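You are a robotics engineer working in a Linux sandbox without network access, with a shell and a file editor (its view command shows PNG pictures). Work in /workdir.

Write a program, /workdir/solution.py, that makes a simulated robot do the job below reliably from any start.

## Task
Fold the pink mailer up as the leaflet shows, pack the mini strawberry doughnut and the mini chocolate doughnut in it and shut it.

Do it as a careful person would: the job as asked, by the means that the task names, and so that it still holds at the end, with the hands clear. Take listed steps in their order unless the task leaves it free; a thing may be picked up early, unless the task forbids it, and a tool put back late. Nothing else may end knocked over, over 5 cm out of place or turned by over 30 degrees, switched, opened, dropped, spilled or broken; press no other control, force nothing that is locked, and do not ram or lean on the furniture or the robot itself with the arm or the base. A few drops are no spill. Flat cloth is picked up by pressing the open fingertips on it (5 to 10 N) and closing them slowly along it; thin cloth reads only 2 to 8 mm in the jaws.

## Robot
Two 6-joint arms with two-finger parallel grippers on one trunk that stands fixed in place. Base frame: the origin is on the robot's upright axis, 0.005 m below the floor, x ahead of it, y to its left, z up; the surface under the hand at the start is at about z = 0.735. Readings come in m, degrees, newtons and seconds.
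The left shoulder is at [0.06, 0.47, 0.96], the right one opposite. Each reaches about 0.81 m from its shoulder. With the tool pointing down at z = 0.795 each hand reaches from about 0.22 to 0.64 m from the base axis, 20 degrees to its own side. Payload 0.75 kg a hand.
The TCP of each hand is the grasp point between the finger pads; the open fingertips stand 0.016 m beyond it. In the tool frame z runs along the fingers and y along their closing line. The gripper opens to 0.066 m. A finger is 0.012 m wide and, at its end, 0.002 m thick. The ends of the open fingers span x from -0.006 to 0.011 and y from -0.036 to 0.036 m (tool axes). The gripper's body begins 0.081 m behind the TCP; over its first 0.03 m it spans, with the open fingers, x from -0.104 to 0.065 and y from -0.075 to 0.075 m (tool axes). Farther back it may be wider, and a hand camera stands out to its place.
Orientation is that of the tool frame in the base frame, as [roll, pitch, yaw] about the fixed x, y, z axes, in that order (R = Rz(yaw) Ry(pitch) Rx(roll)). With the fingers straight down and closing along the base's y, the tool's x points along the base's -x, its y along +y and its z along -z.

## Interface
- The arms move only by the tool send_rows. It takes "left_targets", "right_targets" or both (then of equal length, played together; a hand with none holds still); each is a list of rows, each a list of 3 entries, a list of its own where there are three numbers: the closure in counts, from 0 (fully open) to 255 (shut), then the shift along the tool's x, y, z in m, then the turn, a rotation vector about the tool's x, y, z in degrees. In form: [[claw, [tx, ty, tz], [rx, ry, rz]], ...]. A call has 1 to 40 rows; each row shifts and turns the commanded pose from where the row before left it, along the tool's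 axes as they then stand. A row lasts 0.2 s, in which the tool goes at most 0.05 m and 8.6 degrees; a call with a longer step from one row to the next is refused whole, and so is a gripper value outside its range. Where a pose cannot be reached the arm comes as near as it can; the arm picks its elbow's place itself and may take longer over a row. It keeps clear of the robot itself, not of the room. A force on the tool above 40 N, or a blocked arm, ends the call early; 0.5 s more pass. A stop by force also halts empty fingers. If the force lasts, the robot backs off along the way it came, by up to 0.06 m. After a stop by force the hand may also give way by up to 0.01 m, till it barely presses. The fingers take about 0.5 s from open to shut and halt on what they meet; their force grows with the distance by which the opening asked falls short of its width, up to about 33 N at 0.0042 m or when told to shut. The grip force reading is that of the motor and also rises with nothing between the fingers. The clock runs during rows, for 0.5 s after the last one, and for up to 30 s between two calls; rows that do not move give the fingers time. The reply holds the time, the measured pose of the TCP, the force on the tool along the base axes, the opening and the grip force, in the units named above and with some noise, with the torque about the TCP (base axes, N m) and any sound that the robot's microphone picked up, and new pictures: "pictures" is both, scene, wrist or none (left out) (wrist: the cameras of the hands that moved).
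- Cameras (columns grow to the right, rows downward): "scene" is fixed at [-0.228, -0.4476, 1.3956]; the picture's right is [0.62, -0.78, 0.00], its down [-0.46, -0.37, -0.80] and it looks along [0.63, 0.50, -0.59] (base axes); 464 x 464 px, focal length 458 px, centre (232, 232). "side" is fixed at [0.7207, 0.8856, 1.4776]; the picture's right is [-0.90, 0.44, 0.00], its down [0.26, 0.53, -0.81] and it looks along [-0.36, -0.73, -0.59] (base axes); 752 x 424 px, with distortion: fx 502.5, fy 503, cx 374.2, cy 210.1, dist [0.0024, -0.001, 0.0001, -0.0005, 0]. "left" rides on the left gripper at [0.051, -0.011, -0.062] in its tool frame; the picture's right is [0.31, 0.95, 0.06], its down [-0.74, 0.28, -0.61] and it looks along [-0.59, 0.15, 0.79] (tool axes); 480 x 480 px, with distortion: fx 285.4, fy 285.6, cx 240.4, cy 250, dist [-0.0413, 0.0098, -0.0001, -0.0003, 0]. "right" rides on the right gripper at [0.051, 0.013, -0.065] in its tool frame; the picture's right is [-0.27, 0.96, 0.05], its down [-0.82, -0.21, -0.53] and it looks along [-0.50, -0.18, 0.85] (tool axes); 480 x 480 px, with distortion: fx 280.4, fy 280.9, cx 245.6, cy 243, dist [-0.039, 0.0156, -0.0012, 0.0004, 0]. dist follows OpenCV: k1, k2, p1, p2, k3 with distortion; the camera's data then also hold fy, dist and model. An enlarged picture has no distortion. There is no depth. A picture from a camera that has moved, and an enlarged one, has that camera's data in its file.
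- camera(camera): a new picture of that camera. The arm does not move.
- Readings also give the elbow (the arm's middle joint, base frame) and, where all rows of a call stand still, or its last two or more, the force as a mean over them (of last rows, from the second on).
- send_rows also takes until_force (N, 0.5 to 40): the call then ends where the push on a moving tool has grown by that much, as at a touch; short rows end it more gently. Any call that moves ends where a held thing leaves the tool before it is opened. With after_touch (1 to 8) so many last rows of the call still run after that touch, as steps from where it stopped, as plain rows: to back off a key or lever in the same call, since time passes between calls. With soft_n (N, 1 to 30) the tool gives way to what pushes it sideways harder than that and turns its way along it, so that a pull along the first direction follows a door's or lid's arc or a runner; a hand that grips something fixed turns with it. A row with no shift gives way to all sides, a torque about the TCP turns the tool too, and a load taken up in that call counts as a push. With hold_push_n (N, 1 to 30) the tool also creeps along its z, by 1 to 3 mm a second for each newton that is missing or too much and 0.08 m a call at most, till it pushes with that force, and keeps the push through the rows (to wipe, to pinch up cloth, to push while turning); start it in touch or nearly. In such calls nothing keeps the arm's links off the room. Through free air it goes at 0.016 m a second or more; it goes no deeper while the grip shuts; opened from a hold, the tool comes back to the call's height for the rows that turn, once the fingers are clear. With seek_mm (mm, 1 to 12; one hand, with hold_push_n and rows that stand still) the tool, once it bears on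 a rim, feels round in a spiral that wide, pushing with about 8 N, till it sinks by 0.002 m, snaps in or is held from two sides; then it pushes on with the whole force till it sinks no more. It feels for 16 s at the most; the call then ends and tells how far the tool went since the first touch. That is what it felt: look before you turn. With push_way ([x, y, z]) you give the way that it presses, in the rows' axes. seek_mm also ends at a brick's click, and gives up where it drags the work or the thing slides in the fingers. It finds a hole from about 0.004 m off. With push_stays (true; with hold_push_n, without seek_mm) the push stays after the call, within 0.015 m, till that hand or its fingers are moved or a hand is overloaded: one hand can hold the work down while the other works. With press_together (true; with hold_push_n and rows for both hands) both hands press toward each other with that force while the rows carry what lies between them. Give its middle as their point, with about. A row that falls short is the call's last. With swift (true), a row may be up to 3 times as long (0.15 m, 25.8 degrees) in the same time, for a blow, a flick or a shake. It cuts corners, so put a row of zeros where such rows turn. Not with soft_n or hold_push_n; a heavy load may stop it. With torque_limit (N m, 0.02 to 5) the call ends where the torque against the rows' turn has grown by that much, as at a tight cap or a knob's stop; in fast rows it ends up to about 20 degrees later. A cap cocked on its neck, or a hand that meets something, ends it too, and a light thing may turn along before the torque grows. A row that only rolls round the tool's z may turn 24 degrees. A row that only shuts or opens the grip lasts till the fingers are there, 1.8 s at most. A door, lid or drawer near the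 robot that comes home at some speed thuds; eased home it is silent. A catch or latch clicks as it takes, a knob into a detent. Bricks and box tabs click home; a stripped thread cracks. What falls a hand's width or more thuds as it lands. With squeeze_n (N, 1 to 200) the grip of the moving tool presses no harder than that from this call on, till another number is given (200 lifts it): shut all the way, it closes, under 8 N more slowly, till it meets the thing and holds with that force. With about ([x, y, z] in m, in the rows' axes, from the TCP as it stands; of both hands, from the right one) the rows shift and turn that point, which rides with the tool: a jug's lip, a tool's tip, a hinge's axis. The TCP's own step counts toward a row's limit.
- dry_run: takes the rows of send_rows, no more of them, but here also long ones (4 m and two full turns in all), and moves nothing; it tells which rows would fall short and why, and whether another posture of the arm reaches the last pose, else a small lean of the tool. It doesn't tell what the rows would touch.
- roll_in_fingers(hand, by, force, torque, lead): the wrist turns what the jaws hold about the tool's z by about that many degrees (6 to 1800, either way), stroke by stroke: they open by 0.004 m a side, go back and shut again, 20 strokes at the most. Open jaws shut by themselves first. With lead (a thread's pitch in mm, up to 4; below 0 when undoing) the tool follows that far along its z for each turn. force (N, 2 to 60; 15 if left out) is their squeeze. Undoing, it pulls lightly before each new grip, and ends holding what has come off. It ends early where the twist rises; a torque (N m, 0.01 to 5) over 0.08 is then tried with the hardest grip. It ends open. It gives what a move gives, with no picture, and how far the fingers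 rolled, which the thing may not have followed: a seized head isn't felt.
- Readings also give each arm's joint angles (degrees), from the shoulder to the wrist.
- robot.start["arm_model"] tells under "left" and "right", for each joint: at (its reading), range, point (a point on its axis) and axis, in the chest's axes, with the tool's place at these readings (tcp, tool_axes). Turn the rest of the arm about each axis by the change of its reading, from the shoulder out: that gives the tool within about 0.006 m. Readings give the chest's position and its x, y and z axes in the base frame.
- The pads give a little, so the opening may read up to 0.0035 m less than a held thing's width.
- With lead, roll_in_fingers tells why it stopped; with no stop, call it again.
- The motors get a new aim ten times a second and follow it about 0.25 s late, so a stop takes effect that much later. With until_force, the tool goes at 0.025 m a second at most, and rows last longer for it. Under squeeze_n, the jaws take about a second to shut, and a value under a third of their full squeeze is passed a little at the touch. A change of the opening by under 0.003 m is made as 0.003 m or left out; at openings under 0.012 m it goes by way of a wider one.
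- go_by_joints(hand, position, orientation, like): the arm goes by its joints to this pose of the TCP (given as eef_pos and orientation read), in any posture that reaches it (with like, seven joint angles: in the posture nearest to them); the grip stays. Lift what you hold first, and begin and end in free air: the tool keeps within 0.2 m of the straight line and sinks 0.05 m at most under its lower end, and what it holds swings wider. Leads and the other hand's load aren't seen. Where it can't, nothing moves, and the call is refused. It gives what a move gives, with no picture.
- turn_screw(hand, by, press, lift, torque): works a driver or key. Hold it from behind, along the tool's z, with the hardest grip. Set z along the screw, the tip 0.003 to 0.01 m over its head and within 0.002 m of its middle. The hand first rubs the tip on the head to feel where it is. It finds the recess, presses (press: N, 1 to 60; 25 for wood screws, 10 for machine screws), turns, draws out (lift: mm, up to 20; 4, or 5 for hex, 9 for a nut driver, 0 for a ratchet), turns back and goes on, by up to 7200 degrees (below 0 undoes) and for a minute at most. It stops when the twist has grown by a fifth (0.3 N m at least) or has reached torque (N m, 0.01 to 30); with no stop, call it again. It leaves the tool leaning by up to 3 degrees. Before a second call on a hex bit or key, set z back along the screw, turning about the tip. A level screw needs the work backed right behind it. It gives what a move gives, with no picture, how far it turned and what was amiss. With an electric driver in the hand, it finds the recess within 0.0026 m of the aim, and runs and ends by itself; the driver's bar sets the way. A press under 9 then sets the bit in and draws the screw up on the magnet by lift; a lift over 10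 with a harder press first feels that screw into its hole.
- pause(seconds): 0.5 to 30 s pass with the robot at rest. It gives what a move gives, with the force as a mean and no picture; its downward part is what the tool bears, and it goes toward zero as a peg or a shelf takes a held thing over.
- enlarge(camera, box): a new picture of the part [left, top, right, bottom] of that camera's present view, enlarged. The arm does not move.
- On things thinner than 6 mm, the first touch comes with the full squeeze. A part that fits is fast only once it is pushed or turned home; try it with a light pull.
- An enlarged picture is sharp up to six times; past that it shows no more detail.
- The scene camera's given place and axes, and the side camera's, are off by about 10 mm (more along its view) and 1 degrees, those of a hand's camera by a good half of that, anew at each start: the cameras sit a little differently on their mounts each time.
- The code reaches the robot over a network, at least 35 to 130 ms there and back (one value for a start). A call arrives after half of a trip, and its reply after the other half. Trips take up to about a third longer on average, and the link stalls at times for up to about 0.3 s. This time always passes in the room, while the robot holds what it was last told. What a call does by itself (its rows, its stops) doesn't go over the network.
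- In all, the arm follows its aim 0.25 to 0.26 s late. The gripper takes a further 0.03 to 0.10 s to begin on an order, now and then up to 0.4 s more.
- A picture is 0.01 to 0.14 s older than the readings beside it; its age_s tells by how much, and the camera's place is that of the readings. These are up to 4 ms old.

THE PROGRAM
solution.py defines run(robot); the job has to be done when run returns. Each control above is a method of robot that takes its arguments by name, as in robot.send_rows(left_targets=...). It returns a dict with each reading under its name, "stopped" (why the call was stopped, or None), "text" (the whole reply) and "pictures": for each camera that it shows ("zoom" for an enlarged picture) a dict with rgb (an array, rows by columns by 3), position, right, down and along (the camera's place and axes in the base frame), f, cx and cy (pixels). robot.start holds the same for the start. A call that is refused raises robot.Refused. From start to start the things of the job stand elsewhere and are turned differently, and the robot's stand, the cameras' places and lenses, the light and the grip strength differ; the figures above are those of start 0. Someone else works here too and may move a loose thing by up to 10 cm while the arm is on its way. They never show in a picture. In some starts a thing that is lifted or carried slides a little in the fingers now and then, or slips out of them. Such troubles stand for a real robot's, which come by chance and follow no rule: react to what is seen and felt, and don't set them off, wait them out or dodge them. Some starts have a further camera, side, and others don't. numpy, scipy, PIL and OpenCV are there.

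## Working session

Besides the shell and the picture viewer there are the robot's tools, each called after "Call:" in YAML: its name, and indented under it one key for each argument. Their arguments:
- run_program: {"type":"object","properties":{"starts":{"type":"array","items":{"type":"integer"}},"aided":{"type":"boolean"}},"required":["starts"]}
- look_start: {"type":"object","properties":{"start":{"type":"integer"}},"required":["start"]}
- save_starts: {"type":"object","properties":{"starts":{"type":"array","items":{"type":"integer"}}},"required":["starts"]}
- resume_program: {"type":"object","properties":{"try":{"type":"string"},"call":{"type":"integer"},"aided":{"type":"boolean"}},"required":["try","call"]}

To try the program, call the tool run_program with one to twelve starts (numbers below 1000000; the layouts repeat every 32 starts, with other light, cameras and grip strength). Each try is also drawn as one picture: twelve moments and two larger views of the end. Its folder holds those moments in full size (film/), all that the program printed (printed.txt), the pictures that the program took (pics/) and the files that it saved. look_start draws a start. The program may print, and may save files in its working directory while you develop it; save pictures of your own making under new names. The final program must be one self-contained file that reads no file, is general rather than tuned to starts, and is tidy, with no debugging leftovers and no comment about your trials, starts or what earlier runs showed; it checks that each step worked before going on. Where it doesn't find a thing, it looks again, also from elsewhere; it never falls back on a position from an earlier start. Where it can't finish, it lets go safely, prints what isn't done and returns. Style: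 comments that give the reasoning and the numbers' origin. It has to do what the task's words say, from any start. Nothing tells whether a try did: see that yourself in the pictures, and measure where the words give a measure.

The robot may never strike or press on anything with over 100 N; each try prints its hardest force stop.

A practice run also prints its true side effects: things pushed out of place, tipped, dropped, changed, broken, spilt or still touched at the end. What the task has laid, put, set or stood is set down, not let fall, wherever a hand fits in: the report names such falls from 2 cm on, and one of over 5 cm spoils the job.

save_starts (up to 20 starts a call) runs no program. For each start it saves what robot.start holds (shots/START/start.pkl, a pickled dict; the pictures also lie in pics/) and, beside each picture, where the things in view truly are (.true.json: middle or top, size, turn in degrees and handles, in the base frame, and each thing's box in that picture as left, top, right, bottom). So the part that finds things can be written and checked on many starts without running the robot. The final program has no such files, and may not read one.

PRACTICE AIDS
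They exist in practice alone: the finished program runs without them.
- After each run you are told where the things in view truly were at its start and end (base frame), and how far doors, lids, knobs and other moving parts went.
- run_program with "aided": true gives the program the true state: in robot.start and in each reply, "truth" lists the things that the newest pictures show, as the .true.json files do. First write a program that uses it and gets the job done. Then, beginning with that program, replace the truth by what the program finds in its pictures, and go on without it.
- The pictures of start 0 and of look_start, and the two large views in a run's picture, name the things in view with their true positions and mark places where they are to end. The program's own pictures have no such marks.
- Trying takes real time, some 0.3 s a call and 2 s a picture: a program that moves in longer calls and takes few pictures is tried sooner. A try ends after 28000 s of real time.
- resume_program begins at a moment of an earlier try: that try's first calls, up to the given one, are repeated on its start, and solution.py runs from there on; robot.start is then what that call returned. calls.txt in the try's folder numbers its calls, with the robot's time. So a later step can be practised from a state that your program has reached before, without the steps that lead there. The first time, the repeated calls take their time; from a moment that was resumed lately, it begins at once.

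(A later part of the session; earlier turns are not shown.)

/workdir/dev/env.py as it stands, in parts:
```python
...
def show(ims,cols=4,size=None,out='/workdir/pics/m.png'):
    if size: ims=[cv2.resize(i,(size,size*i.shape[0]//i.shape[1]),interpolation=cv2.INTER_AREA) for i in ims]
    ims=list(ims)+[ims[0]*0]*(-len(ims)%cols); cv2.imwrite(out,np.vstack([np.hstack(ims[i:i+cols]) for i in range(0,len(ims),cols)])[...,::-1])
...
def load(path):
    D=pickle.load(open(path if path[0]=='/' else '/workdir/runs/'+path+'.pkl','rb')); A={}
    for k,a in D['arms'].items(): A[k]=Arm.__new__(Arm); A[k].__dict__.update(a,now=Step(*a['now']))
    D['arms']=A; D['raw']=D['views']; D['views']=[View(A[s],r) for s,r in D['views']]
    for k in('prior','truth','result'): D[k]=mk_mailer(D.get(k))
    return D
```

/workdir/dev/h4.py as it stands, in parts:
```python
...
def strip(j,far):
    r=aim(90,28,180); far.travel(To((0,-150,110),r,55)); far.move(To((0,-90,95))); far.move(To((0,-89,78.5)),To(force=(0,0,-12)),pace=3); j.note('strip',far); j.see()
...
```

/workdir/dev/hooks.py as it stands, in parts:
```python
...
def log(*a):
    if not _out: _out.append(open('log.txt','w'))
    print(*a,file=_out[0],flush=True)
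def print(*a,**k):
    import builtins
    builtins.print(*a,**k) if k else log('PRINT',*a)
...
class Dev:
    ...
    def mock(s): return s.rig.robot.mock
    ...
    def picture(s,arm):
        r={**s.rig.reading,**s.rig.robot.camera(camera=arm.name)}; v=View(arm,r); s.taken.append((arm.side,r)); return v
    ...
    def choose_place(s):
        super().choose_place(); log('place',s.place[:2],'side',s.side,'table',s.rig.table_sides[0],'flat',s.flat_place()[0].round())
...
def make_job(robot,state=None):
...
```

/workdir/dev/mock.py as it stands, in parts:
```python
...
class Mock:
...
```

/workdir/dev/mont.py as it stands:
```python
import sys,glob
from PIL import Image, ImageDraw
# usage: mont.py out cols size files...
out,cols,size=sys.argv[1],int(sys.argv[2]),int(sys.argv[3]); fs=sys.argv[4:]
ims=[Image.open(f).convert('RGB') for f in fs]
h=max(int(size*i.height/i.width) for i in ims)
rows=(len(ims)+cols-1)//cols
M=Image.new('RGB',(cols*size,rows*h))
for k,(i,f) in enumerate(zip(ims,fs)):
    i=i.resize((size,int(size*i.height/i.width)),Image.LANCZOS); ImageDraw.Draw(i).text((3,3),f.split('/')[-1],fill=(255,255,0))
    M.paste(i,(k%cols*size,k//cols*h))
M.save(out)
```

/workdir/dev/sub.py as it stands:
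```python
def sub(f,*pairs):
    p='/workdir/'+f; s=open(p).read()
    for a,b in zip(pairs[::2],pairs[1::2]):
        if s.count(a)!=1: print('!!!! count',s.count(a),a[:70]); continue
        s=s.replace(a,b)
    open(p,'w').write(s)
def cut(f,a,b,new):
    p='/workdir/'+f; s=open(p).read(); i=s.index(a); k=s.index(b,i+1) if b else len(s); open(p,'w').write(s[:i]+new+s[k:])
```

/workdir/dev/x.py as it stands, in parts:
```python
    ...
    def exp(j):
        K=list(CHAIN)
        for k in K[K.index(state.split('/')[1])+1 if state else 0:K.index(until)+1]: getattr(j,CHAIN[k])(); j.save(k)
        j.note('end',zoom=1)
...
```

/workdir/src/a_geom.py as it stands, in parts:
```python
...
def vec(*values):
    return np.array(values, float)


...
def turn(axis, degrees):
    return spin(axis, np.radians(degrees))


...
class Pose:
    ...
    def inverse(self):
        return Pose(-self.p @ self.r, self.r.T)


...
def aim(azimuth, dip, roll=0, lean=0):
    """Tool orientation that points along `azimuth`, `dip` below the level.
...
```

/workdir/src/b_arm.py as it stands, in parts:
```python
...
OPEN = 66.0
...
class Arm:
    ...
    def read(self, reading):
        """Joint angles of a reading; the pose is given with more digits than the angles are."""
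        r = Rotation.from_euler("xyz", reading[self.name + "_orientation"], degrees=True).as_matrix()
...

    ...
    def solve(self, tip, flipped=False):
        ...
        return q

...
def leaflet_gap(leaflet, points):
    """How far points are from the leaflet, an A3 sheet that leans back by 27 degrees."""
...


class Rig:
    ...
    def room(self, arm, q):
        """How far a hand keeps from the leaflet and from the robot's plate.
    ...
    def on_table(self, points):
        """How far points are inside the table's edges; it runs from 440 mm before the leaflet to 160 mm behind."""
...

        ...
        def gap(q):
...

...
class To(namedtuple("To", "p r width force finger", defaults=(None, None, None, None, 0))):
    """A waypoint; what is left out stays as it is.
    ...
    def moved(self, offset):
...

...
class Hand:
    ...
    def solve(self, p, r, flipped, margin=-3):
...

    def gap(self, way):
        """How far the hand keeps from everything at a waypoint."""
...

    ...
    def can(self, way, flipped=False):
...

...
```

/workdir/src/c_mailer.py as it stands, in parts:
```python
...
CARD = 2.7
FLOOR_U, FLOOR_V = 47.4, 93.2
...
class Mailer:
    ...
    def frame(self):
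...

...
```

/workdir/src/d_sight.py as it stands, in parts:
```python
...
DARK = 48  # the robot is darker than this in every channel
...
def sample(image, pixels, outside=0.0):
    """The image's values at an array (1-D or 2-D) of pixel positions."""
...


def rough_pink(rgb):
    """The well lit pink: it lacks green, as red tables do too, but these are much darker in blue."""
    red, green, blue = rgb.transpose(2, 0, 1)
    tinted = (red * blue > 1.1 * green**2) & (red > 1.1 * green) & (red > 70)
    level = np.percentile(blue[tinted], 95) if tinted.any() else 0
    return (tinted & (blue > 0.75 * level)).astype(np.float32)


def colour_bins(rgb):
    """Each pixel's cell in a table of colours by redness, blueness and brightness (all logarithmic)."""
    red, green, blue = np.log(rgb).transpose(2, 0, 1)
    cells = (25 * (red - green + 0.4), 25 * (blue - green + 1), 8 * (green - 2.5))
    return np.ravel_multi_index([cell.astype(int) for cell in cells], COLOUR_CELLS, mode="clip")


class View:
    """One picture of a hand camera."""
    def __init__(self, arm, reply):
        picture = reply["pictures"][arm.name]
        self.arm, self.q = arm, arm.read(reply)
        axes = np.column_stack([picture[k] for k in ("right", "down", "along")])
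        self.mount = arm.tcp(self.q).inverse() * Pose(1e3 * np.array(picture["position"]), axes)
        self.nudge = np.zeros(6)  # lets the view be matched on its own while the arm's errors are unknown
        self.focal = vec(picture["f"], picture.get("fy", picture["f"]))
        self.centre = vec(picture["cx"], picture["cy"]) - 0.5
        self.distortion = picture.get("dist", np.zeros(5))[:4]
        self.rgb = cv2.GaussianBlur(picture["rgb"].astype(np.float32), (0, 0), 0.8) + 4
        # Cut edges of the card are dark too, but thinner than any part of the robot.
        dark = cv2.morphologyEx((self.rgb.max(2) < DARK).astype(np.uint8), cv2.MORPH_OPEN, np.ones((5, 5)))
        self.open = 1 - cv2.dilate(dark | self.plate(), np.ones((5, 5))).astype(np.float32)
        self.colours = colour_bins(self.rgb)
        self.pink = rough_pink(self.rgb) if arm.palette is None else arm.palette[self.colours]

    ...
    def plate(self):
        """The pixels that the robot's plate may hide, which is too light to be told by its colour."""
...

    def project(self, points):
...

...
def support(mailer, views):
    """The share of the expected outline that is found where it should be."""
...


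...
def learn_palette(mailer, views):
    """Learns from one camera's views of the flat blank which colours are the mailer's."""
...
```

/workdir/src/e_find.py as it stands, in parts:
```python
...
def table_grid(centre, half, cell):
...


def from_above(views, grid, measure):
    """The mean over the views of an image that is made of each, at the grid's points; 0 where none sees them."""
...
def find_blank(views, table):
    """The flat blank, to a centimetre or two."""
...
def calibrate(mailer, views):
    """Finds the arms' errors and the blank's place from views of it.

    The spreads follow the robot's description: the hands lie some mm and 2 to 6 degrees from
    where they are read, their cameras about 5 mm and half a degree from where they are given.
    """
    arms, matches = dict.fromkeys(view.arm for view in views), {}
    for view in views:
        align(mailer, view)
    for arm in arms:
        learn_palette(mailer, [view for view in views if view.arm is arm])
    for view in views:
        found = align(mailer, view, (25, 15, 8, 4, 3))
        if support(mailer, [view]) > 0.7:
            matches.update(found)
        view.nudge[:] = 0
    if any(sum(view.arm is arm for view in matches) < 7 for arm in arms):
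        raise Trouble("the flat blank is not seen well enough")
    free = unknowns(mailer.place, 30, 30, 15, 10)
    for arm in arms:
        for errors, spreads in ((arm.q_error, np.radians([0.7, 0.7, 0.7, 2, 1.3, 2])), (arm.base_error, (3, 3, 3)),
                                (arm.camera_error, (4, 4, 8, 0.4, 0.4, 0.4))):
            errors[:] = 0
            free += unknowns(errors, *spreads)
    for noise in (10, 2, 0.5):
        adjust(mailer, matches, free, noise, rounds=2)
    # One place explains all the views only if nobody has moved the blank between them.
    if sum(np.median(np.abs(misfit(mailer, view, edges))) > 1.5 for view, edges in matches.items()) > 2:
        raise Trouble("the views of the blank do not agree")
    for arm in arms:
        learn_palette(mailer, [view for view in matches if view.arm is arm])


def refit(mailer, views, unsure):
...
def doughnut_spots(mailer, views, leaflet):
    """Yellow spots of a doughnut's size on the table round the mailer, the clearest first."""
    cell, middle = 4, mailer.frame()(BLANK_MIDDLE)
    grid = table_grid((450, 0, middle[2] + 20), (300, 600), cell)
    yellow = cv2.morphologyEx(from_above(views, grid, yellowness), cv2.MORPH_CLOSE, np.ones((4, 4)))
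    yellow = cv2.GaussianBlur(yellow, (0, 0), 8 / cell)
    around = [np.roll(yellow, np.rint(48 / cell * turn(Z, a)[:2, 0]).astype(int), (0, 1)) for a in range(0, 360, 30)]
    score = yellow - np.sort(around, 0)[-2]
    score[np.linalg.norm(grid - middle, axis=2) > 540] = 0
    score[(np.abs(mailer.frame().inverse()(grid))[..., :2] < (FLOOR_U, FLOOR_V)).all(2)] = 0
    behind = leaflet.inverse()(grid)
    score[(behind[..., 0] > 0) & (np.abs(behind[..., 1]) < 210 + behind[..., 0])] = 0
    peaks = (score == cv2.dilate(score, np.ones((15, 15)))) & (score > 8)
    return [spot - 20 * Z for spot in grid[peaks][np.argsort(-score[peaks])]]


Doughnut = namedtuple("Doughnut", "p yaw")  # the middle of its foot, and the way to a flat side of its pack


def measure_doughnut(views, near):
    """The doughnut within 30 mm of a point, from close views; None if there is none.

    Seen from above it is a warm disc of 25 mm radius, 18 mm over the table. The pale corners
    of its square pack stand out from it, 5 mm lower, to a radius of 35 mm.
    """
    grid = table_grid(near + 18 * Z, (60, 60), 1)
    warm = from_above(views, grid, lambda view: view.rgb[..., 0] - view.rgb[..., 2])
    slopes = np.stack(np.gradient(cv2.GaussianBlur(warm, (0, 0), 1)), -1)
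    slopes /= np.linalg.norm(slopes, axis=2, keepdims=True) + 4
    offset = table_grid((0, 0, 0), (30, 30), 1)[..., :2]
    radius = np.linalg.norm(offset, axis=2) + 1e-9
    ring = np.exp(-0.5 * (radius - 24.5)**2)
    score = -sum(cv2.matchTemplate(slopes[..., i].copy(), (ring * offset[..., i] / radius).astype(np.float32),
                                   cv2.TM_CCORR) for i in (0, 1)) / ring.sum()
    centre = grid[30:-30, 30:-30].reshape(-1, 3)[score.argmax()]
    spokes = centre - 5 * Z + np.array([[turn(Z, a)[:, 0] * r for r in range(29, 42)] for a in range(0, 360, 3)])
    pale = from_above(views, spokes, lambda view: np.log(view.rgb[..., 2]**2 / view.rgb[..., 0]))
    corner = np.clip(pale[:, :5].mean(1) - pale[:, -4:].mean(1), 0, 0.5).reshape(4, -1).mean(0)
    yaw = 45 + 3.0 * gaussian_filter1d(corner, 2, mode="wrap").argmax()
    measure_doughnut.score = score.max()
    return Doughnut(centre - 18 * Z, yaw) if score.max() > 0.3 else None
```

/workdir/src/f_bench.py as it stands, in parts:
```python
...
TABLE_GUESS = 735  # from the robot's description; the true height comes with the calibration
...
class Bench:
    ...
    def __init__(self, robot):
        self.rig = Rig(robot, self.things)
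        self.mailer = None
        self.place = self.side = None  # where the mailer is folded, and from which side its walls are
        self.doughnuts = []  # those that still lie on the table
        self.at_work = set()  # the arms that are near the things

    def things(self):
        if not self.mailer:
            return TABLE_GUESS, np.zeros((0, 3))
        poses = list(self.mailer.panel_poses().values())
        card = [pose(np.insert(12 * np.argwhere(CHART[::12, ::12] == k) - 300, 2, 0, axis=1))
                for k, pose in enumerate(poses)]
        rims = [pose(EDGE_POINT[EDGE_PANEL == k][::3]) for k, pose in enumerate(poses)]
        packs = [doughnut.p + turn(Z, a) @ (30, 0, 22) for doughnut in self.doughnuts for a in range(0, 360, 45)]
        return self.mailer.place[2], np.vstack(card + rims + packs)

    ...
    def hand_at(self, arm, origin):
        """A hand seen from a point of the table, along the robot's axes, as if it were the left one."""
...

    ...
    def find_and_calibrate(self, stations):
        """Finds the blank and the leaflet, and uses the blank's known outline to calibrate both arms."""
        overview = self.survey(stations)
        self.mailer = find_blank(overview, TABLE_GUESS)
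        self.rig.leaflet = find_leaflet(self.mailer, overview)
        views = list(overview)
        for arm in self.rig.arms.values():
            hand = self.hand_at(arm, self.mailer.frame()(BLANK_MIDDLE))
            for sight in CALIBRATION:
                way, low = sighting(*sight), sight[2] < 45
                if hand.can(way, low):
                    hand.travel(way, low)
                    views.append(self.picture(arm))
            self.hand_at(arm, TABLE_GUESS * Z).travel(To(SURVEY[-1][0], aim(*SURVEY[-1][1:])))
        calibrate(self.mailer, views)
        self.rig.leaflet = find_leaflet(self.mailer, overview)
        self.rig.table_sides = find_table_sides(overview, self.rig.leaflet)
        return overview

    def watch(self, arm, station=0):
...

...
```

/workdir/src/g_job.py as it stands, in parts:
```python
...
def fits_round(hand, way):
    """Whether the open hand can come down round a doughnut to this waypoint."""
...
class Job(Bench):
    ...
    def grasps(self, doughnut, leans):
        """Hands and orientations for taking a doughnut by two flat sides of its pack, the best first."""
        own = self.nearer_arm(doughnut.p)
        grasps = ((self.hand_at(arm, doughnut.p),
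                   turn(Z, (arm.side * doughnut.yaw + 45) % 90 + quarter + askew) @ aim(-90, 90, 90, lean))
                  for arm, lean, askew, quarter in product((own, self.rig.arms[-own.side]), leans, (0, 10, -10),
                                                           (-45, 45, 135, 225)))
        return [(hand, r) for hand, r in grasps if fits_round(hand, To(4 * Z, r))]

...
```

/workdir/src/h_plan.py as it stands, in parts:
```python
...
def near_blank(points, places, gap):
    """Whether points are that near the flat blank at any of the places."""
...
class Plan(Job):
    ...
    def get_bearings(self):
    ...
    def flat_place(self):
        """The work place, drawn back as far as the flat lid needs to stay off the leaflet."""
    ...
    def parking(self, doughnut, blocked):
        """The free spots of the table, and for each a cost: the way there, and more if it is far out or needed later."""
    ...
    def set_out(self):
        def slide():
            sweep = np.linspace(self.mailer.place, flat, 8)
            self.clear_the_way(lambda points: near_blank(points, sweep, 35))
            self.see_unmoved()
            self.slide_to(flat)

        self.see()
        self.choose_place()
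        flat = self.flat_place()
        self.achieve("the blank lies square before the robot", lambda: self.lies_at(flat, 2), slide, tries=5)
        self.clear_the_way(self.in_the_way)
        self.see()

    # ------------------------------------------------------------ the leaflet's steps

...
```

View /workdir/pics/m.png

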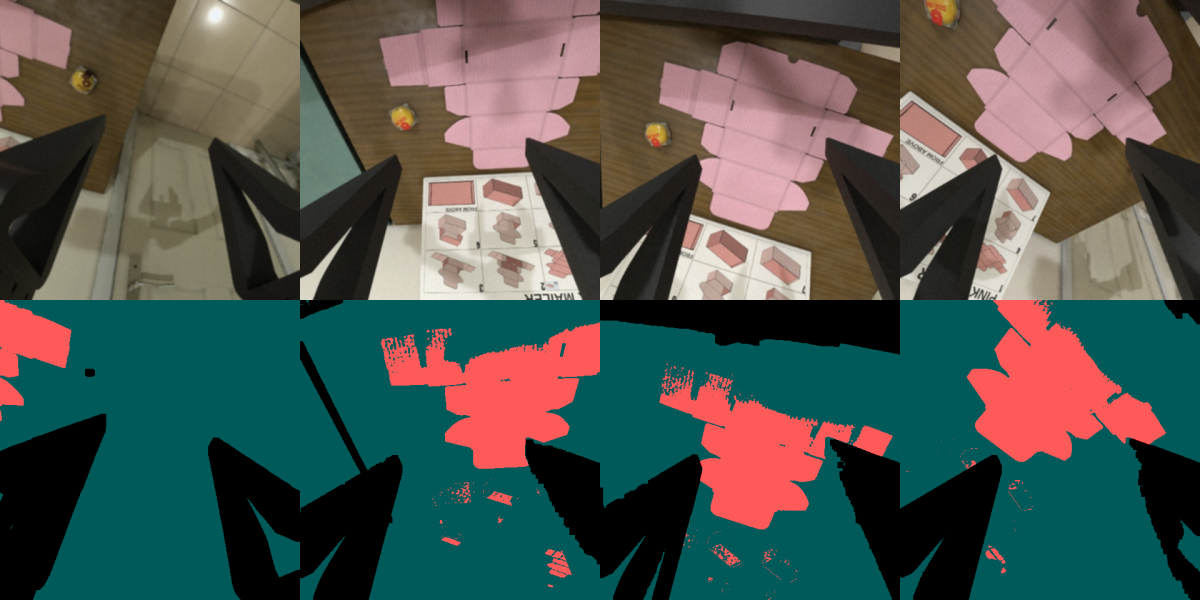

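```bash
cd /workdir && python3 - <<'E'
exec(open('dev/sub.py').read())
cut('src/d_sight.py','def rough_pink','def colour_bins','''def rough_pink(rgb):
    """What has the hue of the well lit pink. That lacks green, as red tables do too, but these are darker in blue."""
    red, green, blue = rgb.transpose(2, 0, 1)
    tinted = (red * blue > 1.1 * green**2) & (red > 1.1 * green) & (red > 70)
    if not tinted.any():
        return np.zeros_like(red)
    level, hue = np.percentile(blue[tinted], 95), np.log(rgb[..., ::2] / green[..., None])
    off = np.linalg.norm(hue - np.median(hue[tinted & (blue > 0.75 * level)], axis=0), axis=2)
    return (tinted & (off < 0.12) & (blue > 0.4 * level)).astype(np.float32)


''')
E
cat > dev/cal.py <<'E'
exec(open('/workdir/dev/env.py').read())
# cal.py RUNS.. : redo find_blank + calibrate on the first cal dump of each start
import multiprocessing as mp
cv2.setNumThreads(1)
def fresh(f):
    D=load(f)
    for a in D['arms'].values(): a.palette=None; a.q_error[:]=0; a.base_error[:]=0; a.camera_error[:]=0
    return D,[View(D['arms'][s],r) for s,r in D['raw']]
def one(d):
    D,V=fresh(sorted(glob.glob(d+'/cal_*'))[0]); n=6 if '067' in d else 8; out=d.split('/')[-1]
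    try:
        m=find_blank(V[:n],TABLE_GUESS); out+=' sup%.2f'%max(support(m,[v]) for v in V[:n])
        if len(V)>n:
            calibrate(m,V); S=np.array([support(m,[v]) for v in V]); side=np.array([v.arm.side for v in V])
            out+=' good %d/%d %d/%d med %.2f d%s'%(*[k for s in(1,-1) for k in((S[side==s]>.7).sum(),(side==s).sum())],np.median(S),(m.place-D['result'].place).round(1))
    except Trouble as e: out+=' '+str(e)
    return out
if __name__=='__main__':
    for o in mp.Pool(2).imap(one,[d for a in sys.argv[1:] for d in sorted(glob.glob('/workdir/runs/'+(a if '_' in a else a+'_*')))]): print(o,flush=True)
E
time OMP_NUM_THREADS=1 python3 dev/cal.py 068 067
```

```text
068_start1 sup0.95 good 9/11 13/13 med 0.93 d[0. 0. 0. 0.]
068_start11 sup0.96 good 12/13 14/14 med 0.94 d[ 0.  0. -0.  0.]
068_start14 sup0.95 the flat blank is not seen well enough
068_start18 sup0.96
068_start2 sup0.94 good 15/15 15/15 med 0.92 d[-0.1  0.  -0.6  0. ]
068_start20 sup0.96 good 15/15 15/15 med 0.93 d[ 0.  0. -0.  0.]
068_start22 sup0.94 good 14/14 14/14 med 0.92 d[-0. -0.  0.  0.]
068_start29 sup0.96 good 9/10 14/14 med 0.92 d[-0.  0. -0. -0.]
068_start31 sup0.93 good 15/15 15/15 med 0.92 d[ 0. -0.  0. -0.]
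068_start4 sup0.93 good 15/15 15/15 med 0.93 d[-0.  0. -0. -0.]
068_start5 sup0.93 good 15/15 15/15 med 0.91 d[-0.   0.1 -0.   0. ]
068_start7 sup0.94 good 15/15 15/15 med 0.93 d[-0.  0.  0.  0.]
067_start0 sup0.96 good 10/11 13/13 med 0.94 d[-0. -0. -0. -0.]
067_start10 sup0.94 good 13/14 14/14 med 0.91 d[ 0. -0. -0. -0.]
067_start14 sup0.95 the flat blank is not seen well enough
067_start16 sup0.95 good 13/13 12/13 med 0.93 d[-0.   0.1  0.   0. ]
067_start2 sup0.89 good 14/14 14/14 med 0.91 d[-0.  -0.1  0.5 -0. ]
067_start22 sup0.94 good 13/13 13/13 med 0.92 d[-0. -0.  0. -0.]
067_start26 sup0.96 good 13/13 7/8 med 0.93 d[-0.  0.  0. -0.]
067_start28 sup0.95 good 7/8 13/13 med 0.94 d[-0. -0.  0. -0.]
067_start29 sup0.96 good 8/9 13/13 med 0.93 d[-0.  0.  0.  0.]
067_start3 sup0.93 good 14/14 14/14 med 0.92 d[-0. -0. -0.  0.]
067_start5 sup0.93 good 14/14 14/14 med 0.92 d[0. 0. 0. 0.]
067_start9 sup0.94 good 13/14 14/14 med 0.92 d[ 0.  0. -0.  0.]
real	1m59.179s
user	3m41.944s
sys	0m3.061s
```

```bash
cd /workdir && cat dev/mock.py dev/plan32.py
```

```text
exec(open('/workdir/dev/env.py').read()); exec(compile(open('/workdir/dev/hooks.py').read(),'hooks','exec')); _out.append(sys.stdout)
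class Mock:
    Refused=RuntimeError
    def __init__(s,start=12,check=True): s.start=pickle.load(open(f'/workdir/shots/{start}/start.pkl','rb')); s.check=check; s.rows=0
    def send_rows(s,**kw):
        for k in('left_targets','right_targets'):
            for r in kw.get(k,[]):
                s.rows+=1
                if np.linalg.norm(r[1])>.05 or np.linalg.norm(r[2])>8.6: raise RuntimeError('long row %s'%r)
        return s.start
    def go_by_joints(s,**kw): return s.start
def where(e): return '<'.join('%s:%d'%(f.name,f.lineno) for f in traceback.extract_tb(e.__traceback__)[:0:-1] if 'g_job' in f.filename or 'f_bench' in f.filename or 'h_' in f.filename)+' '+str(e)
def mock_job(place,start=12,check=True):
    j=make_job(Mock(start,check)); j.mailer=Mailer(place)
    for a in j.rig.arms.values(): j.watch(a)
    return j
def steps(j,s):
    A=j.mailer.angles; F=j.mailer.frame
    return [lambda:j.fold_wall('front',s,137),lambda:j.fold_wall('back',s,137),lambda:A.update(back=68),
      *[lambda w=w,k=k:j.fold_ear(w,k,156) for k in(s,-s) for w in('back','front')],lambda:j.roll_side(-s),lambda:j.roll_side(s),lambda:(j.let_go(),j.square_up(s,10),j.seat_tabs(s)),
      lambda:j.pack(Doughnut(F()((120,280,0)),20),38),lambda:j.pack(Doughnut(F()((120,-280,0)),40),-28),lambda:j.fold_wing(s,163),lambda:j.fold_wing(-s,163),lambda:(j.fold_flap(s),j.shut_lid(s))]
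def try_steps(j,S):
    bad=[]
    for f in S:
        try: f()
        except (Trouble,RuntimeError) as e:
            bad.append(where(e)); j.at_work.clear(); r=j.rig.robot.send_rows; j.rig.robot.send_rows=lambda **k:j.rig.robot.start; o=_out[0]; _out[0]=open('/dev/null','w')
            for a in j.rig.arms.values(): j.watch(a)
            j.rig.robot.send_rows=r; _out[0]=o
    return bad
Hand.measured=Hand.pose; Hand.width=lambda s:max(s.arm.now.width,50 if sys._getframe(1).f_code.co_name!='travel' else 0)
exec(open('/workdir/dev/mock.py').read())
import builtins,os
def log(*a):
    t=' '.join(map(str,a)).replace('PRINT Trying again:','!')[:48]
    if t not in ev: ev.append(t)
D=pickle.load(open('/workdir/dev/lay2.pkl','rb')); R={0:-508,1:-394,2:-372,3:-404,5:-400,9:-444,10:-356,14:-412,16:-432,22:-460,26:-492,28:-400,29:-396}
for s in ([int(a) for a in sys.argv[1:]] or range(32)):
    place,L,nuts,top=D[s]; j=mock_job(place,s,check=False); j.rig.leaflet=Pose(**L); j.rig.table_sides=(R.get(s,-400),R.get(s,-400)+800); ev=[]
    j.find_and_calibrate=lambda st:None; j.find_doughnuts=lambda n,o=None:[Doughnut(x[0],x[1]+float(os.environ.get('DY',0))) for x in nuts]
    j.look_again=lambda i:j.doughnuts.pop(i)
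    pa=j.put_aside; j.put_aside=lambda d,sp:(pa(d,sp),ev.append('%s>%s'%(d.p[:2].round(),j.doughnuts[-1].p[:2].round())))
    sl=j.slide_to; j.slide_to=lambda p:(ev.append('slide%s'%(p-j.mailer.place)[[0,1,3]].round()),sl(p))
    j.get_bearings(); j.find_doughnuts=lambda *a:(_ for _ in()).throw(RuntimeError('lost')); pl=j.rig.play
    def play(paths,**k):
        for a,p in paths.items():
            if a.loaded and (m:=min(j.rig.on_table(a.tip(x.q).p) for x in p))<35: ev.append('BRINK%.0f'%m)
            if a.loaded and sys._getframe(1).f_code.co_name=='travel' and (m:=max(a.tip(x.q).p[2]-j.place[2] for x in p))>30: ev.append('HIGH%.0f'%m)
            if sys._getframe(1).f_code.co_name=='travel':
                g=j.rig.clearance(a,50 if a.loaded else p[-1].width); G=[g(x.q) for x in p]
                if min(G)<4: ev.append('GAP%.0f:%s'%(min(G),sys._getframe(2+(sys._getframe(2).f_code.co_name in('approach','watch'))).f_code.co_name))
        pl(paths,**k)
    j.rig.play=play
    bad=try_steps(j,[j.set_out,j.raise_walls,j.fold_ears,j.roll_sides,j.finish_box,j.pack_doughnuts,j.fold_wings,j.close])
    builtins.print(s,re.sub(r'table.*flat \S+','',' '.join(ev)).replace('. ',' ').replace('.]',']').replace('  ',' ').replace('[ ','['),*['\n    '+b[-150:] for b in bad[:1]])
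```

```bash
cd /workdir && cat > /tmp/a.py <<'E'
exec(open('/workdir/dev/mock.py').read())
j=make_job(Mock(1,False),'068_start1/found'); j.choose_place(); j.mailer.place[[0,1,3]]=295.4,2.4,-8.5
for a in j.rig.arms.values(): j.watch(a)
d=Doughnut(vec(597,-76,736.4),99); j.doughnuts.pop(0); flat=j.flat_place(); flat[0]=278; sweep=np.linspace(j.mailer.place,flat,8)
sp,c=j.parking(d,lambda p:near_blank(p,sweep,35)); print(sp[np.argsort(c)[:60:6],:2].tolist())
G=j.grasps(d,(0, 15, -15, 28, -28, 40, -40)); print(len(G),[(h.arm.side,r[:,2].round(1).tolist()) for h,r in G][:6])
print(leaflet_gap(j.rig.leaflet,d.p[None]), j.rig.on_table(d.p))
for h,r in G[:3]: print(h.gap(To(18*Z,r,54)))
E
OMP_NUM_THREADS=1 python3 /tmp/a.py; python3 dev/mont.py pics/m.png 2 520 $(ls runs/068_start1/film/* | tail -2) 
```

```text
place [354.  15.] side 1 table -400.0 flat 277.0
PRINT [[520.0, -160.0], [500.0, -190.0], [610.0, -80.0], [360.0, -420.0], [350.0, -440.0], [330.0, -450.0], [480.0, -210.0], [320.0, -480.0], [460.0, -220.0], [290.0, -480.0]]
PRINT 0 []
PRINT [48.4] 141.62073762893334
```

View /workdir/pics/m.png

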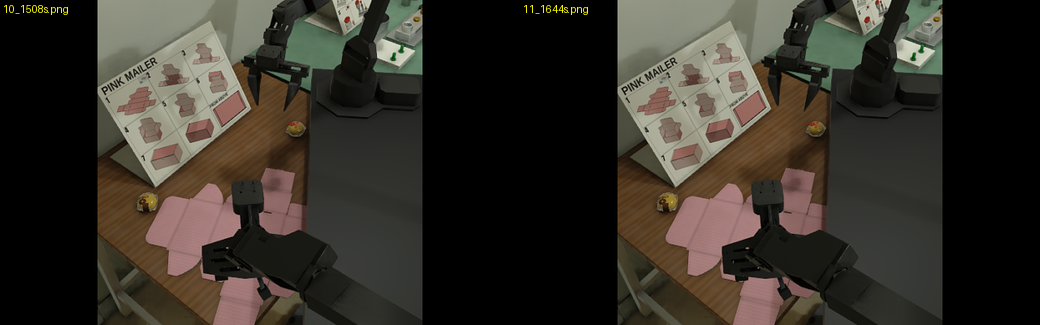

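```bash
cd /workdir && cat > /tmp/b.py <<'E'
exec(open('/tmp/a.py').read().split('sp,c=')[0])
for side in (-1,1):
  h=j.hand_at(j.rig.arms[side],d.p)
  for tilt in (0,):
    for lean in (-50,-40,-28,-15,15,28,40,50):
        row=''
        for yaw in range(0,360,5):
            w=To(4*Z,turn(Z,yaw)@aim(-90,90+tilt,90,lean),OPEN)
            try: q=h.solve(w.p,w.r,False,-99); h.solve(w.p+66*Z,w.r,False,-99); row+='#' if fits_round(h,w) else 'r' if j.rig.room(h.arm,q)<6 else 'g' if h.can(w) and h.can(w.moved(66*Z)) else 's'
            except Trouble: row+='.'
        if row.strip('.'): print(side,'%3d'%lean,row)
E
OMP_NUM_THREADS=1 python3 /tmp/b.py
```

```text
place [354.  15.] side 1 table -400.0 flat 277.0
PRINT -1 -50 ....................rrrrrrrrsssgggggggs.................................
PRINT -1 -40 ....................rrrrrrrgggggggggggs.................................
PRINT -1 -28 ......................rrrrgg##ggggggs...................................
PRINT -1  28 s........................................................rrrrrgg..sggggg
PRINT -1  40 ggs.....................................................rrrrrrrgs.gggggg
PRINT -1  50 ggs.....................................................rrrrrrrrsssggggg
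```

```bash
cd /workdir && python3 - <<'E'
exec(open('dev/sub.py').read())
sub('src/e_find.py','def measure_doughnut(views, near):','''def warmth(view):
    return view.rgb[..., 0] - view.rgb[..., 2]


def unlike_card(view):
    """Dough and chocolate have more green than blue, unlike the card, however dark it is in the box."""
    return 100 * np.log(view.rgb[..., 1] / view.rgb[..., 2])


def measure_doughnut(views, near, cue=warmth):''','lambda view: view.rgb[..., 0] - view.rgb[..., 2])','cue)',
'''    score[(np.abs(mailer.frame().inverse()(grid))[..., :2] < (FLOOR_U, FLOOR_V)).all(2)] = 0''',
'''    if mailer.angles["front"] > 45:
        score[(np.abs(mailer.frame().inverse()(grid))[..., :2] < (FLOOR_U, FLOOR_V)).all(2)] = 0''')
sub('src/f_bench.py','''        return self.mailer.place[2], np.vstack(card + rims + packs)''','''        table, points = self.mailer.place[2], np.vstack(card + rims + packs)
        return table, points[points[:, 2] > table + 6]''',
'''        calibrate(self.mailer, views)''','''        self.sightings = calibrate(self.mailer, views)''',
'''        self.doughnuts = []  #''','''        self.sightings = 0  # on how many views the worse calibration of the two arms rests
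        self.doughnuts = []  #''')
sub('src/e_find.py','''    if any(sum(view.arm is arm for view in matches) < 7 for arm in arms):''','''    sightings = min(sum(view.arm is arm for view in matches) for arm in arms)
    if sightings < 4:''','''        learn_palette(mailer, [view for view in matches if view.arm is arm])
''','''        learn_palette(mailer, [view for view in matches if view.arm is arm])
    return sightings
''','''from views of it.
''','''from views of it; tells how many served each arm at least.
''')
sub('src/h_plan.py','''slide, tries=5)
''','''slide, tries=5)
        if self.sightings < 12:  # the blank lay too far from one arm to calibrate it for the folding
            self.get_bearings()
            self.place[2] = self.mailer.place[2]
''')
sub('src/g_job.py','''                  for arm, lean, askew, quarter in product((own, self.rig.arms[-own.side]), leans, (0, 10, -10),
                                                           (-45, 45, 135, 225)))''','''                  for arm, askew, lean, quarter in product((own, self.rig.arms[-own.side]), (0, 9, -9, 18, -18),
                                                           leans, (-45, 45, 135, 225)))''')
E
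cat dev/nuts.py; cat > dev/nuts2.py <<'E'
exec(open('/workdir/dev/env.py').read())
import multiprocessing as mp
cv2.setNumThreads(1)
def one(f):
    D=load(f); out=[]; n=f.split('/')[3].replace('_start','/')+'/'+f[-8:-4]
    if 'inside' in f:
        F=D['result'].frame()
        for v in(35,-35):
            near=F((0,v,CARD)); T=[p for p in D['nuts'] if abs(p-near)[:2].max()<30]
            for cue in(warmth,unlike_card):
                d=measure_doughnut(D['views'],near,cue); out.append(('in',cue.__name__,bool(T),measure_doughnut.score,np.linalg.norm((d.p-T[0])[:2]) if d and T else 0,n))
    elif D['views']:
        near=D['near']
        for cue in(warmth,unlike_card):
            d=measure_doughnut(D['views'],near,cue); T=D['found']; out.append((f.split('/')[4][:3],cue.__name__,bool(T),measure_doughnut.score,np.linalg.norm((d.p-T[0])[:2]) if d and T else 0,n))
            if T:
                for o in(X,-Y,Y,-X): measure_doughnut(D['views'],T[0]+90*o,cue); out.append((f.split('/')[4][:3],cue.__name__,False,measure_doughnut.score,0,n))
    return out
O=sum(mp.Pool(2).map(one,[f for a in sys.argv[1:] for k in('inside','nut','under') for f in sorted(glob.glob('/workdir/runs/%s_*/%s_*'%(a,k)))]),[])
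for k in sorted({o[:3] for o in O}):
    L=sorted([o[3:] for o in O if o[:3]==k],reverse=not k[2]); print(*k,len(L),'med %.2f'%np.median([l[0] for l in L]),*['%.2f %s'%(l[0],l[2]) for l in L[:3]],'err %.0f %s'%max((l[1],l[2]) for l in L) if k[2] else '')
E
OMP_NUM_THREADS=1 python3 dev/nuts2.py 068
```

```text
exec(open('/workdir/dev/env.py').read())
def nut_cases(pat='067_start*/nut_*'):
    seen=set()
    for f in sorted(glob.glob('/workdir/runs/%s.pkl'%pat)):
        D=load(f); p=D['found'][0] if D['found'] else D['near']
        T=[t for s,r in D['raw'] for t in r['truth'] if 'dough' in t['name'] and np.linalg.norm(1e3*np.array(t['centre'][:2])-p[:2])<20]
        if not T: continue
        t=T[-1]; key=(f.split('/')[3],t['yaw'],*t['centre'])
        if key in seen: continue
        seen.add(key); yield f.split('/')[3][9:]+'/'+f[-8:-4],D['views'][-2:] if 'nut_' in f else D['views'][-1:],p,t['yaw'],D
in unlike_card False 20 med 0.07 0.13 068/7/0642 0.12 068/4/0608 0.10 068/31/0649 
in unlike_card True 44 med 0.48 0.29 068/2/1445 0.30 068/2/0685 0.31 068/2/0778 err 10 068/2/0685
in warmth False 20 med 0.22 0.24 068/2/0871 0.24 068/2/0778 0.24 068/31/0649 
in warmth True 44 med 0.39 0.21 068/2/0685 0.22 068/2/1445 0.22 068/2/0778 err 7 068/7/0675
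nut unlike_card False 590 med 0.10 0.35 068/14/0269 0.32 068/31/0184 0.32 068/31/0619 
nut unlike_card True 147 med 0.51 0.23 068/31/0161 0.25 068/31/0110 0.25 068/31/0619 err 4 068/14/0310
nut warmth False 590 med 0.11 0.27 068/14/0277 0.26 068/14/0269 0.24 068/22/0265 
nut warmth True 147 med 0.52 0.35 068/1/0547 0.35 068/1/0439 0.36 068/1/1095 err 1 068/2/1475
und unlike_card False 137 med 0.16 0.34 068/31/0623 0.33 068/31/0165 0.33 068/7/0651 
und unlike_card True 34 med 0.41 0.23 068/31/0658 0.26 068/14/0292 0.29 068/22/0127 err 42 068/31/0623
und warmth False 137 med 0.18 0.30 068/11/0550 0.30 068/7/0651 0.29 068/31/0658 
und warmth True 34 med 0.49 0.32 068/31/0658 0.34 068/31/0195 0.35 068/14/0292 err 0 068/7/0651
```

```bash
cd /workdir && python3 - <<'E'
exec(open('dev/sub.py').read())
cut('src/e_find.py','def warmth(view):','    centre = grid[30:-30','''def warmth(view):
    return view.rgb[..., 0] - view.rgb[..., 2]


def lack_of_blue(view):
    """Tells dough and chocolate from the card, however dark it is in the box."""
    return 100 * np.log(view.rgb[..., 1] / view.rgb[..., 2])


def measure_doughnut(views, near):
    """The doughnut within 30 mm of a point, from close views; None if there is none.

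    Seen from above it is a disc of 25 mm radius, 18 mm over the table. The pale corners
    of its square pack stand out from it, 5 mm lower, to a radius of 35 mm.
    """
    grid = table_grid(near + 18 * Z, (60, 60), 1)
    shown = cv2.erode(from_above(views, grid, lambda view: view.open), np.ones((9, 9)))
    offset = table_grid((0, 0, 0), (30, 30), 1)[..., :2].astype(np.float32)
    radius = np.linalg.norm(offset, axis=2, keepdims=True) + 1e-9
    ring, score = np.exp(-0.5 * (radius - 24.5)**2), 0
    for cue, weight in zip((warmth, lack_of_blue), WW):
        slopes = np.stack(np.gradient(cv2.GaussianBlur(from_above(views, grid, cue), (0, 0), BL)), -1)
        slopes *= shown[..., None] / (np.linalg.norm(slopes, axis=2, keepdims=True) + SAT)
        score -= weight * cv2.matchTemplate(slopes, ring * offset / radius, cv2.TM_CCORR) / ring.sum()
''')
sub('src/e_find.py','Doughnut = namedtuple',"*WW,BL,SAT=eval(os.environ.get('Q','.5,.5,1,4'))\nDoughnut = namedtuple",'score.max() > 0.3 else','score.max() > 0.1 else')
s=open('dev/nuts2.py').read().replace('for cue in(warmth,unlike_card)','for cue in(warmth,)').replace(',cue)',')'); open('dev/nuts2.py','w').write(s)
E
for q in .5,.5,1,4 .5,.5,1.5,1.5 .35,.65,1.5,2 .5,.5,2,.7; do echo $q; Q=$q OMP_NUM_THREADS=1 python3 dev/nuts2.py 068 | sed 's/068.//g; s/warmth//'; done
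```

```text
.5,.5,1,4
in  False 20 med 0.04 0.08 20/0631 0.06 7/0642 0.06 29/0553 
in  True 44 med 0.33 0.16 31/ 0.18 31/0767 0.18 2/ err 6 31/
nut  False 590 med 0.08 0.29 14/0269 0.21 31/0110 0.21 7/0182 
nut  True 147 med 0.51 0.18 7/0161 0.20 1/0100 0.22 1/1095 err 4 1/0547
und  False 137 med 0.07 0.15 11/0585 0.15 31/0623 0.15 5/0164 
und  True 34 med 0.35 0.17 31/0658 0.20 31/0195 0.21 1/0117 err 9 31/0658
.5,.5,1.5,1.5
in  False 20 med 0.08 0.15 20/0631 0.12 7/0642 0.11 29/0553 
in  True 44 med 0.42 0.23 2/ 0.25 2/1445 0.25 31/ err 6 14/0896
nut  False 590 med 0.16 0.44 14/0269 0.33 31/0655 0.31 31/0110 
nut  True 147 med 0.69 0.24 7/0161 0.26 1/0100 0.29 1/0439 err 4 7/0161
und  False 137 med 0.11 0.26 7/0651 0.24 11/0585 0.23 31/0195 
und  True 34 med 0.47 0.23 31/0658 0.25 31/0195 0.28 2/0662 err 9 31/0658
.35,.65,1.5,2
in  False 20 med 0.04 0.11 20/0631 0.08 7/0642 0.08 29/0553 
in  True 44 med 0.41 0.23 2/ 0.23 31/ 0.25 2/1445 err 6 14/0896
nut  False 590 med 0.13 0.41 14/0269 0.33 31/0655 0.29 31/0118 
nut  True 147 med 0.64 0.23 7/0161 0.24 1/0100 0.28 1/0439 err 4 7/0161
und  False 137 med 0.10 0.23 31/0623 0.23 11/0585 0.22 7/0651 
und  True 34 med 0.42 0.22 31/0658 0.22 31/0195 0.24 31/0623 err 22 31/0658
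.5,.5,2,.7
in  False 20 med 0.11 0.24 20/0631 0.20 7/0642 0.16 29/0553 
in  True 44 med 0.47 0.26 2/ 0.28 2/1445 0.30 2/1073 err 6 14/0896
nut  False 590 med 0.22 0.56 14/0269 0.43 31/0655 0.42 31/0184 
nut  True 147 med 0.79 0.29 7/0161 0.29 1/0100 0.33 1/1095 err 5 7/0161
und  False 137 med 0.17 0.37 7/0651 0.32 11/0585 0.31 5/0164 
und  True 34 med 0.54 0.26 31/0658 0.29 31/0195 0.34 2/0662 err 15 31/0658
```

```bash
cd /workdir && python3 - <<'E'
exec(open('dev/sub.py').read())
sub('src/d_sight.py','''        # Cut edges of the card are dark too, but thinner than any part of the robot.
        dark = cv2.morphologyEx((self.rgb.max(2) < DARK).astype(np.uint8), cv2.MORPH_OPEN, np.ones((5, 5)))
        self.open = 1 - cv2.dilate(dark | self.plate(), np.ones((5, 5))).astype(np.float32)''',
'''        self.open = 1 - cv2.dilate((robot_parts(self.rgb) | self.plate()).astype(np.float32), np.ones((5, 5)))''',
'''def colour_bins(rgb):''','''def robot_parts(rgb):
    """What is dark, thicker than a cut edge of the card and, unlike chocolate, reaches into the picture."""
    dark = cv2.morphologyEx((rgb.max(2) < DARK).astype(np.uint8), cv2.MORPH_OPEN, np.ones((5, 5)))
    return cv2.connectedComponents(np.pad(dark, 1, constant_values=1))[1][1:-1, 1:-1] == 1


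def colour_bins(rgb):''')
sub('src/e_find.py','''    centre = grid[30:-30''','''    g = [np.gradient(cv2.GaussianBlur(from_above(views, grid, lambda view: 100 * np.log(view.rgb[..., c])), (0, 0), BL)) for c in range(3)]
    g = np.array([a + 1j * b for a, b in g]); t = shown * (g**2).sum(0) / ((abs(g)**2).sum(0) + SAT**2); k = ring[..., 0] * ((offset[..., 0] + 1j * offset[..., 1]) / radius[..., 0])**2
    score += WW[2] * cv2.matchTemplate(np.dstack([t.real, t.imag]).astype('f4'), np.dstack([k.real, k.imag]).astype('f4'), cv2.TM_CCORR) / ring.sum()
    centre = grid[30:-30''',"'.5,.5,1,4'","'.5,.5,0,1,4'")
E
for q in .5,.5,0,1,4 1,0,0,1,4 0,0,1,1,3 .33,.33,.33,1,3; do echo $q; Q=$q OMP_NUM_THREADS=1 python3 dev/nuts2.py 068 | sed 's/068\///g; s/warmth//'; done
```

```text
.5,.5,0,1,4
in  False 20 med 0.07 0.08 11/0576 0.08 5/0642 0.08 2/1445 
in  True 44 med 0.48 0.34 22/0761 0.34 2/0685 0.35 2/0778 err 3 14/0896
nut  False 590 med 0.08 0.29 14/0269 0.21 31/0110 0.21 7/0182 
nut  True 147 med 0.51 0.22 1/0100 0.30 1/0713 0.30 1/1095 err 3 1/0767
und  False 137 med 0.07 0.16 1/0117 0.15 11/0585 0.15 31/0623 
und  True 34 med 0.40 0.21 1/0117 0.22 31/0658 0.24 31/0195 err 3 31/0195
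1,0,0,1,4
in  False 20 med 0.18 0.19 2/1166 0.19 2/1352 0.19 2/1259 
in  True 44 med 0.40 0.25 2/0685 0.26 2/0778 0.26 2/1445 err 4 20/0664
nut  False 590 med 0.09 0.26 14/0269 0.21 31/0184 0.20 5/0161 
nut  True 147 med 0.52 0.25 1/0100 0.35 1/1095 0.35 1/0273 err 3 1/1095
und  False 137 med 0.08 0.18 2/0193 0.17 5/0164 0.17 5/0617 
und  True 34 med 0.46 0.22 1/0117 0.27 31/0658 0.27 22/0737 err 2 4/0584
0,0,1,1,3
in  False 20 med 0.32 0.56 7/0642 0.46 20/0631 0.45 31/0649 
in  True 44 med 0.72 0.57 11/0607 0.60 11/0576 0.61 20/0664 err 6 22/0761
nut  False 590 med 0.20 0.46 2/0110 0.46 5/0182 0.45 5/0648 
nut  True 147 med 0.62 0.34 1/0100 0.50 22/0215 0.51 14/0277 err 8 14/0869
und  False 137 med 0.17 0.52 2/0193 0.42 29/0603 0.41 31/0195 
und  True 34 med 0.60 0.32 22/0737 0.35 4/0584 0.50 14/0292 err 5 31/0623
.33,.33,.33,1,3
in  False 20 med 0.14 0.20 20/0631 0.17 5/0642 0.17 7/0642 
in  True 44 med 0.56 0.43 22/0761 0.47 2/0685 0.48 2/1259 err 3 14/0896
nut  False 590 med 0.10 0.30 14/0269 0.22 7/0182 0.22 31/0118 
nut  True 147 med 0.56 0.22 1/0100 0.34 1/1095 0.34 1/0713 err 4 20/0110
und  False 137 med 0.08 0.24 1/0117 0.20 31/0623 0.19 5/0164 
und  True 34 med 0.47 0.30 22/0737 0.31 1/0117 0.32 31/0658 err 6 29/0636
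```

```bash
cd /workdir && cat > /tmp/a.py <<'E'
exec(open('/workdir/dev/env.py').read())
A=[];B=[]
for a in '1/nut_0100 1/under_0117 31/under_0658 22/under_0737 14/nut_0269'.split():
    D=load('068_start'+a); g=table_grid(D['found'][0]+18*Z,(60,60),.5); V=D['views']
    A.append(cv2.resize(np.clip(V[-1].rgb*1.4,0,255).astype('u1'),(241,241))); B.append(np.clip(np.dstack([from_above(V,g,lambda v:v.rgb[...,c]) for c in range(3)])*1.4,0,255).astype('u1')); print(len(V))
show(A+B,5)
E
python3 /tmp/a.py
```

```text
2
1
1
1
2
```

View /workdir/pics/m.png

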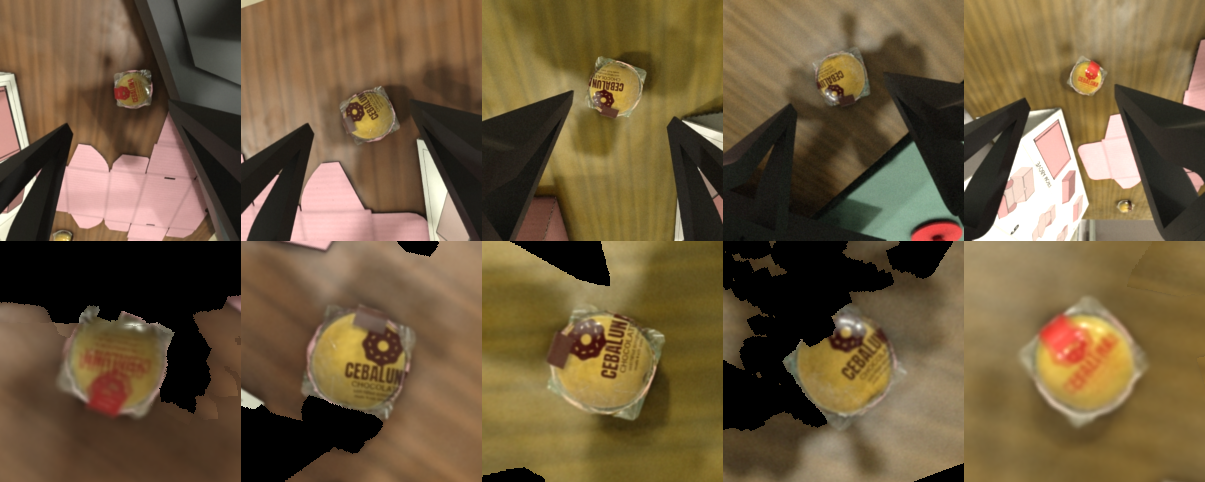

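```bash
cd /workdir && python3 - <<'E'
exec(open('dev/sub.py').read())
sub('src/d_sight.py','''        self.open = 1 - cv2.dilate((robot_parts(self.rgb) | self.plate()).astype(np.float32), np.ones((5, 5)))''','''        # Cut edges of the card are dark too, but thinner than any part of the robot.
        dark = cv2.morphologyEx((self.rgb.max(2) < DARK).astype(np.uint8), cv2.MORPH_OPEN, np.ones((5, 5)))
        self.open = 1 - cv2.dilate(dark | self.plate(), np.ones((5, 5))).astype(np.float32)''')
cut('src/d_sight.py','def robot_parts','def colour_bins','')
sub('src/e_find.py','''    grid = table_grid(near + 18 * Z, (60, 60), 1)
    shown = cv2.erode(from_above(views, grid, lambda view: view.open), np.ones((9, 9)))
''','''    def from_above(views, points, cue):
        return np.mean([sample(cue(view), view.project(points)) for view in views], axis=0)

    grid = table_grid(near + 18 * Z, (60, 60), 1)
    shown = np.ones((121, 121), 'f4')
''')
E
for q in .5,.5,0,1,4 .33,.33,.33,1,3; do echo $q; Q=$q OMP_NUM_THREADS=1 python3 dev/nuts2.py 068 067 | sed 's/068\///g; s/warmth//'; done
```

```text
.5,.5,0,1,4
in  False 42 med 0.07 0.11 067/14/1176 0.11 067/14/0848 0.11 067/0/0732 
in  True 70 med 0.46 0.27 067/10/0685 0.34 22/0761 0.34 2/0685 err 5 067/28/0728
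nut  False 930 med 0.11 0.28 31/0184 0.26 31/0619 0.26 14/0289 
nut  True 228 med 0.52 0.34 1/0767 0.34 1/0713 0.34 1/0601 err 4 067/9/0146
und  False 265 med 0.14 0.31 7/0651 0.30 31/0623 0.29 31/0658 
und  True 66 med 0.43 0.22 31/0658 0.24 31/0195 0.28 31/0165 err 8 29/0636
.33,.33,.33,1,3
in  False 42 med 0.15 0.20 20/0631 0.19 067/0/0732 0.17 067/10/0651 
in  True 70 med 0.56 0.31 067/10/0685 0.43 22/0761 0.47 2/0685 err 15 067/10/0685
nut  False 930 med 0.14 0.30 31/0118 0.29 2/0190 0.29 067/14/0786 
nut  True 228 med 0.58 0.39 1/0933 0.39 1/1041 0.39 1/0547 err 4 20/0110
und  False 265 med 0.17 0.33 7/0651 0.31 31/0623 0.31 067/3/0188 
und  True 66 med 0.51 0.32 31/0658 0.35 31/0195 0.37 14/0292 err 8 29/0539
```

```bash
cd /workdir && for q in 1,0,0,1,4 0,1,0,1,4; do echo $q; Q=$q OMP_NUM_THREADS=1 python3 dev/nuts2.py 068 067 | sed 's/068\///g; s/warmth//'; done
```

```text
1,0,0,1,4
in  False 42 med 0.16 0.20 067/28/0625 0.19 2/1166 0.19 2/1352 
in  True 70 med 0.44 0.25 2/0685 0.25 067/10/0685 0.26 2/0778 err 19 067/10/0685
nut  False 930 med 0.13 0.27 31/0161 0.27 31/0184 0.26 31/0110 
nut  True 228 med 0.54 0.37 1/1095 0.38 1/0273 0.38 1/0713 err 3 067/9/0146
und  False 265 med 0.17 0.31 067/0/0267 0.30 067/0/0706 0.30 31/0658 
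und  True 66 med 0.49 0.27 31/0658 0.30 31/0195 0.34 1/0117 err 5 067/28/0136
0,1,0,1,4
in  False 42 med 0.07 0.16 067/0/0732 0.13 31/0649 0.10 29/0627 
in  True 70 med 0.55 0.33 067/10/0685 0.43 22/0761 0.44 067/0/0766 err 4 067/28/0728
nut  False 930 med 0.11 0.34 31/0118 0.31 2/0211 0.29 067/2/0112 
nut  True 228 med 0.50 0.23 31/0161 0.25 31/0110 0.25 31/0619 err 31 31/0110
und  False 265 med 0.15 0.33 067/3/0188 0.33 31/0623 0.33 7/0651 
und  True 66 med 0.41 0.23 31/0658 0.26 14/0292 0.27 067/14/0278 err 23 31/0195
```

```bash
cd /workdir && sed -n '662,677p' runs/068_start2/calls.txt | cut -c1-330
```

```text
662 1147.5 s camera
663 1150.6 s send_rows
664 1154.8 s send_rows
665 1154.9 s camera
666 1155.0 s camera
667 1156.5 s send_rows
668 1164.1 s send_rows
669 1168.2 s send_rows
670 1170.1 s send_rows
671 1171.0 s go_by_joints
672 1172.8 s send_rows
673 1174.9 s send_rows
674 1177.5 s send_rows
675 1182.7 s send_rows
676 1183.5 s go_by_joints
677 1183.6 s camera
```

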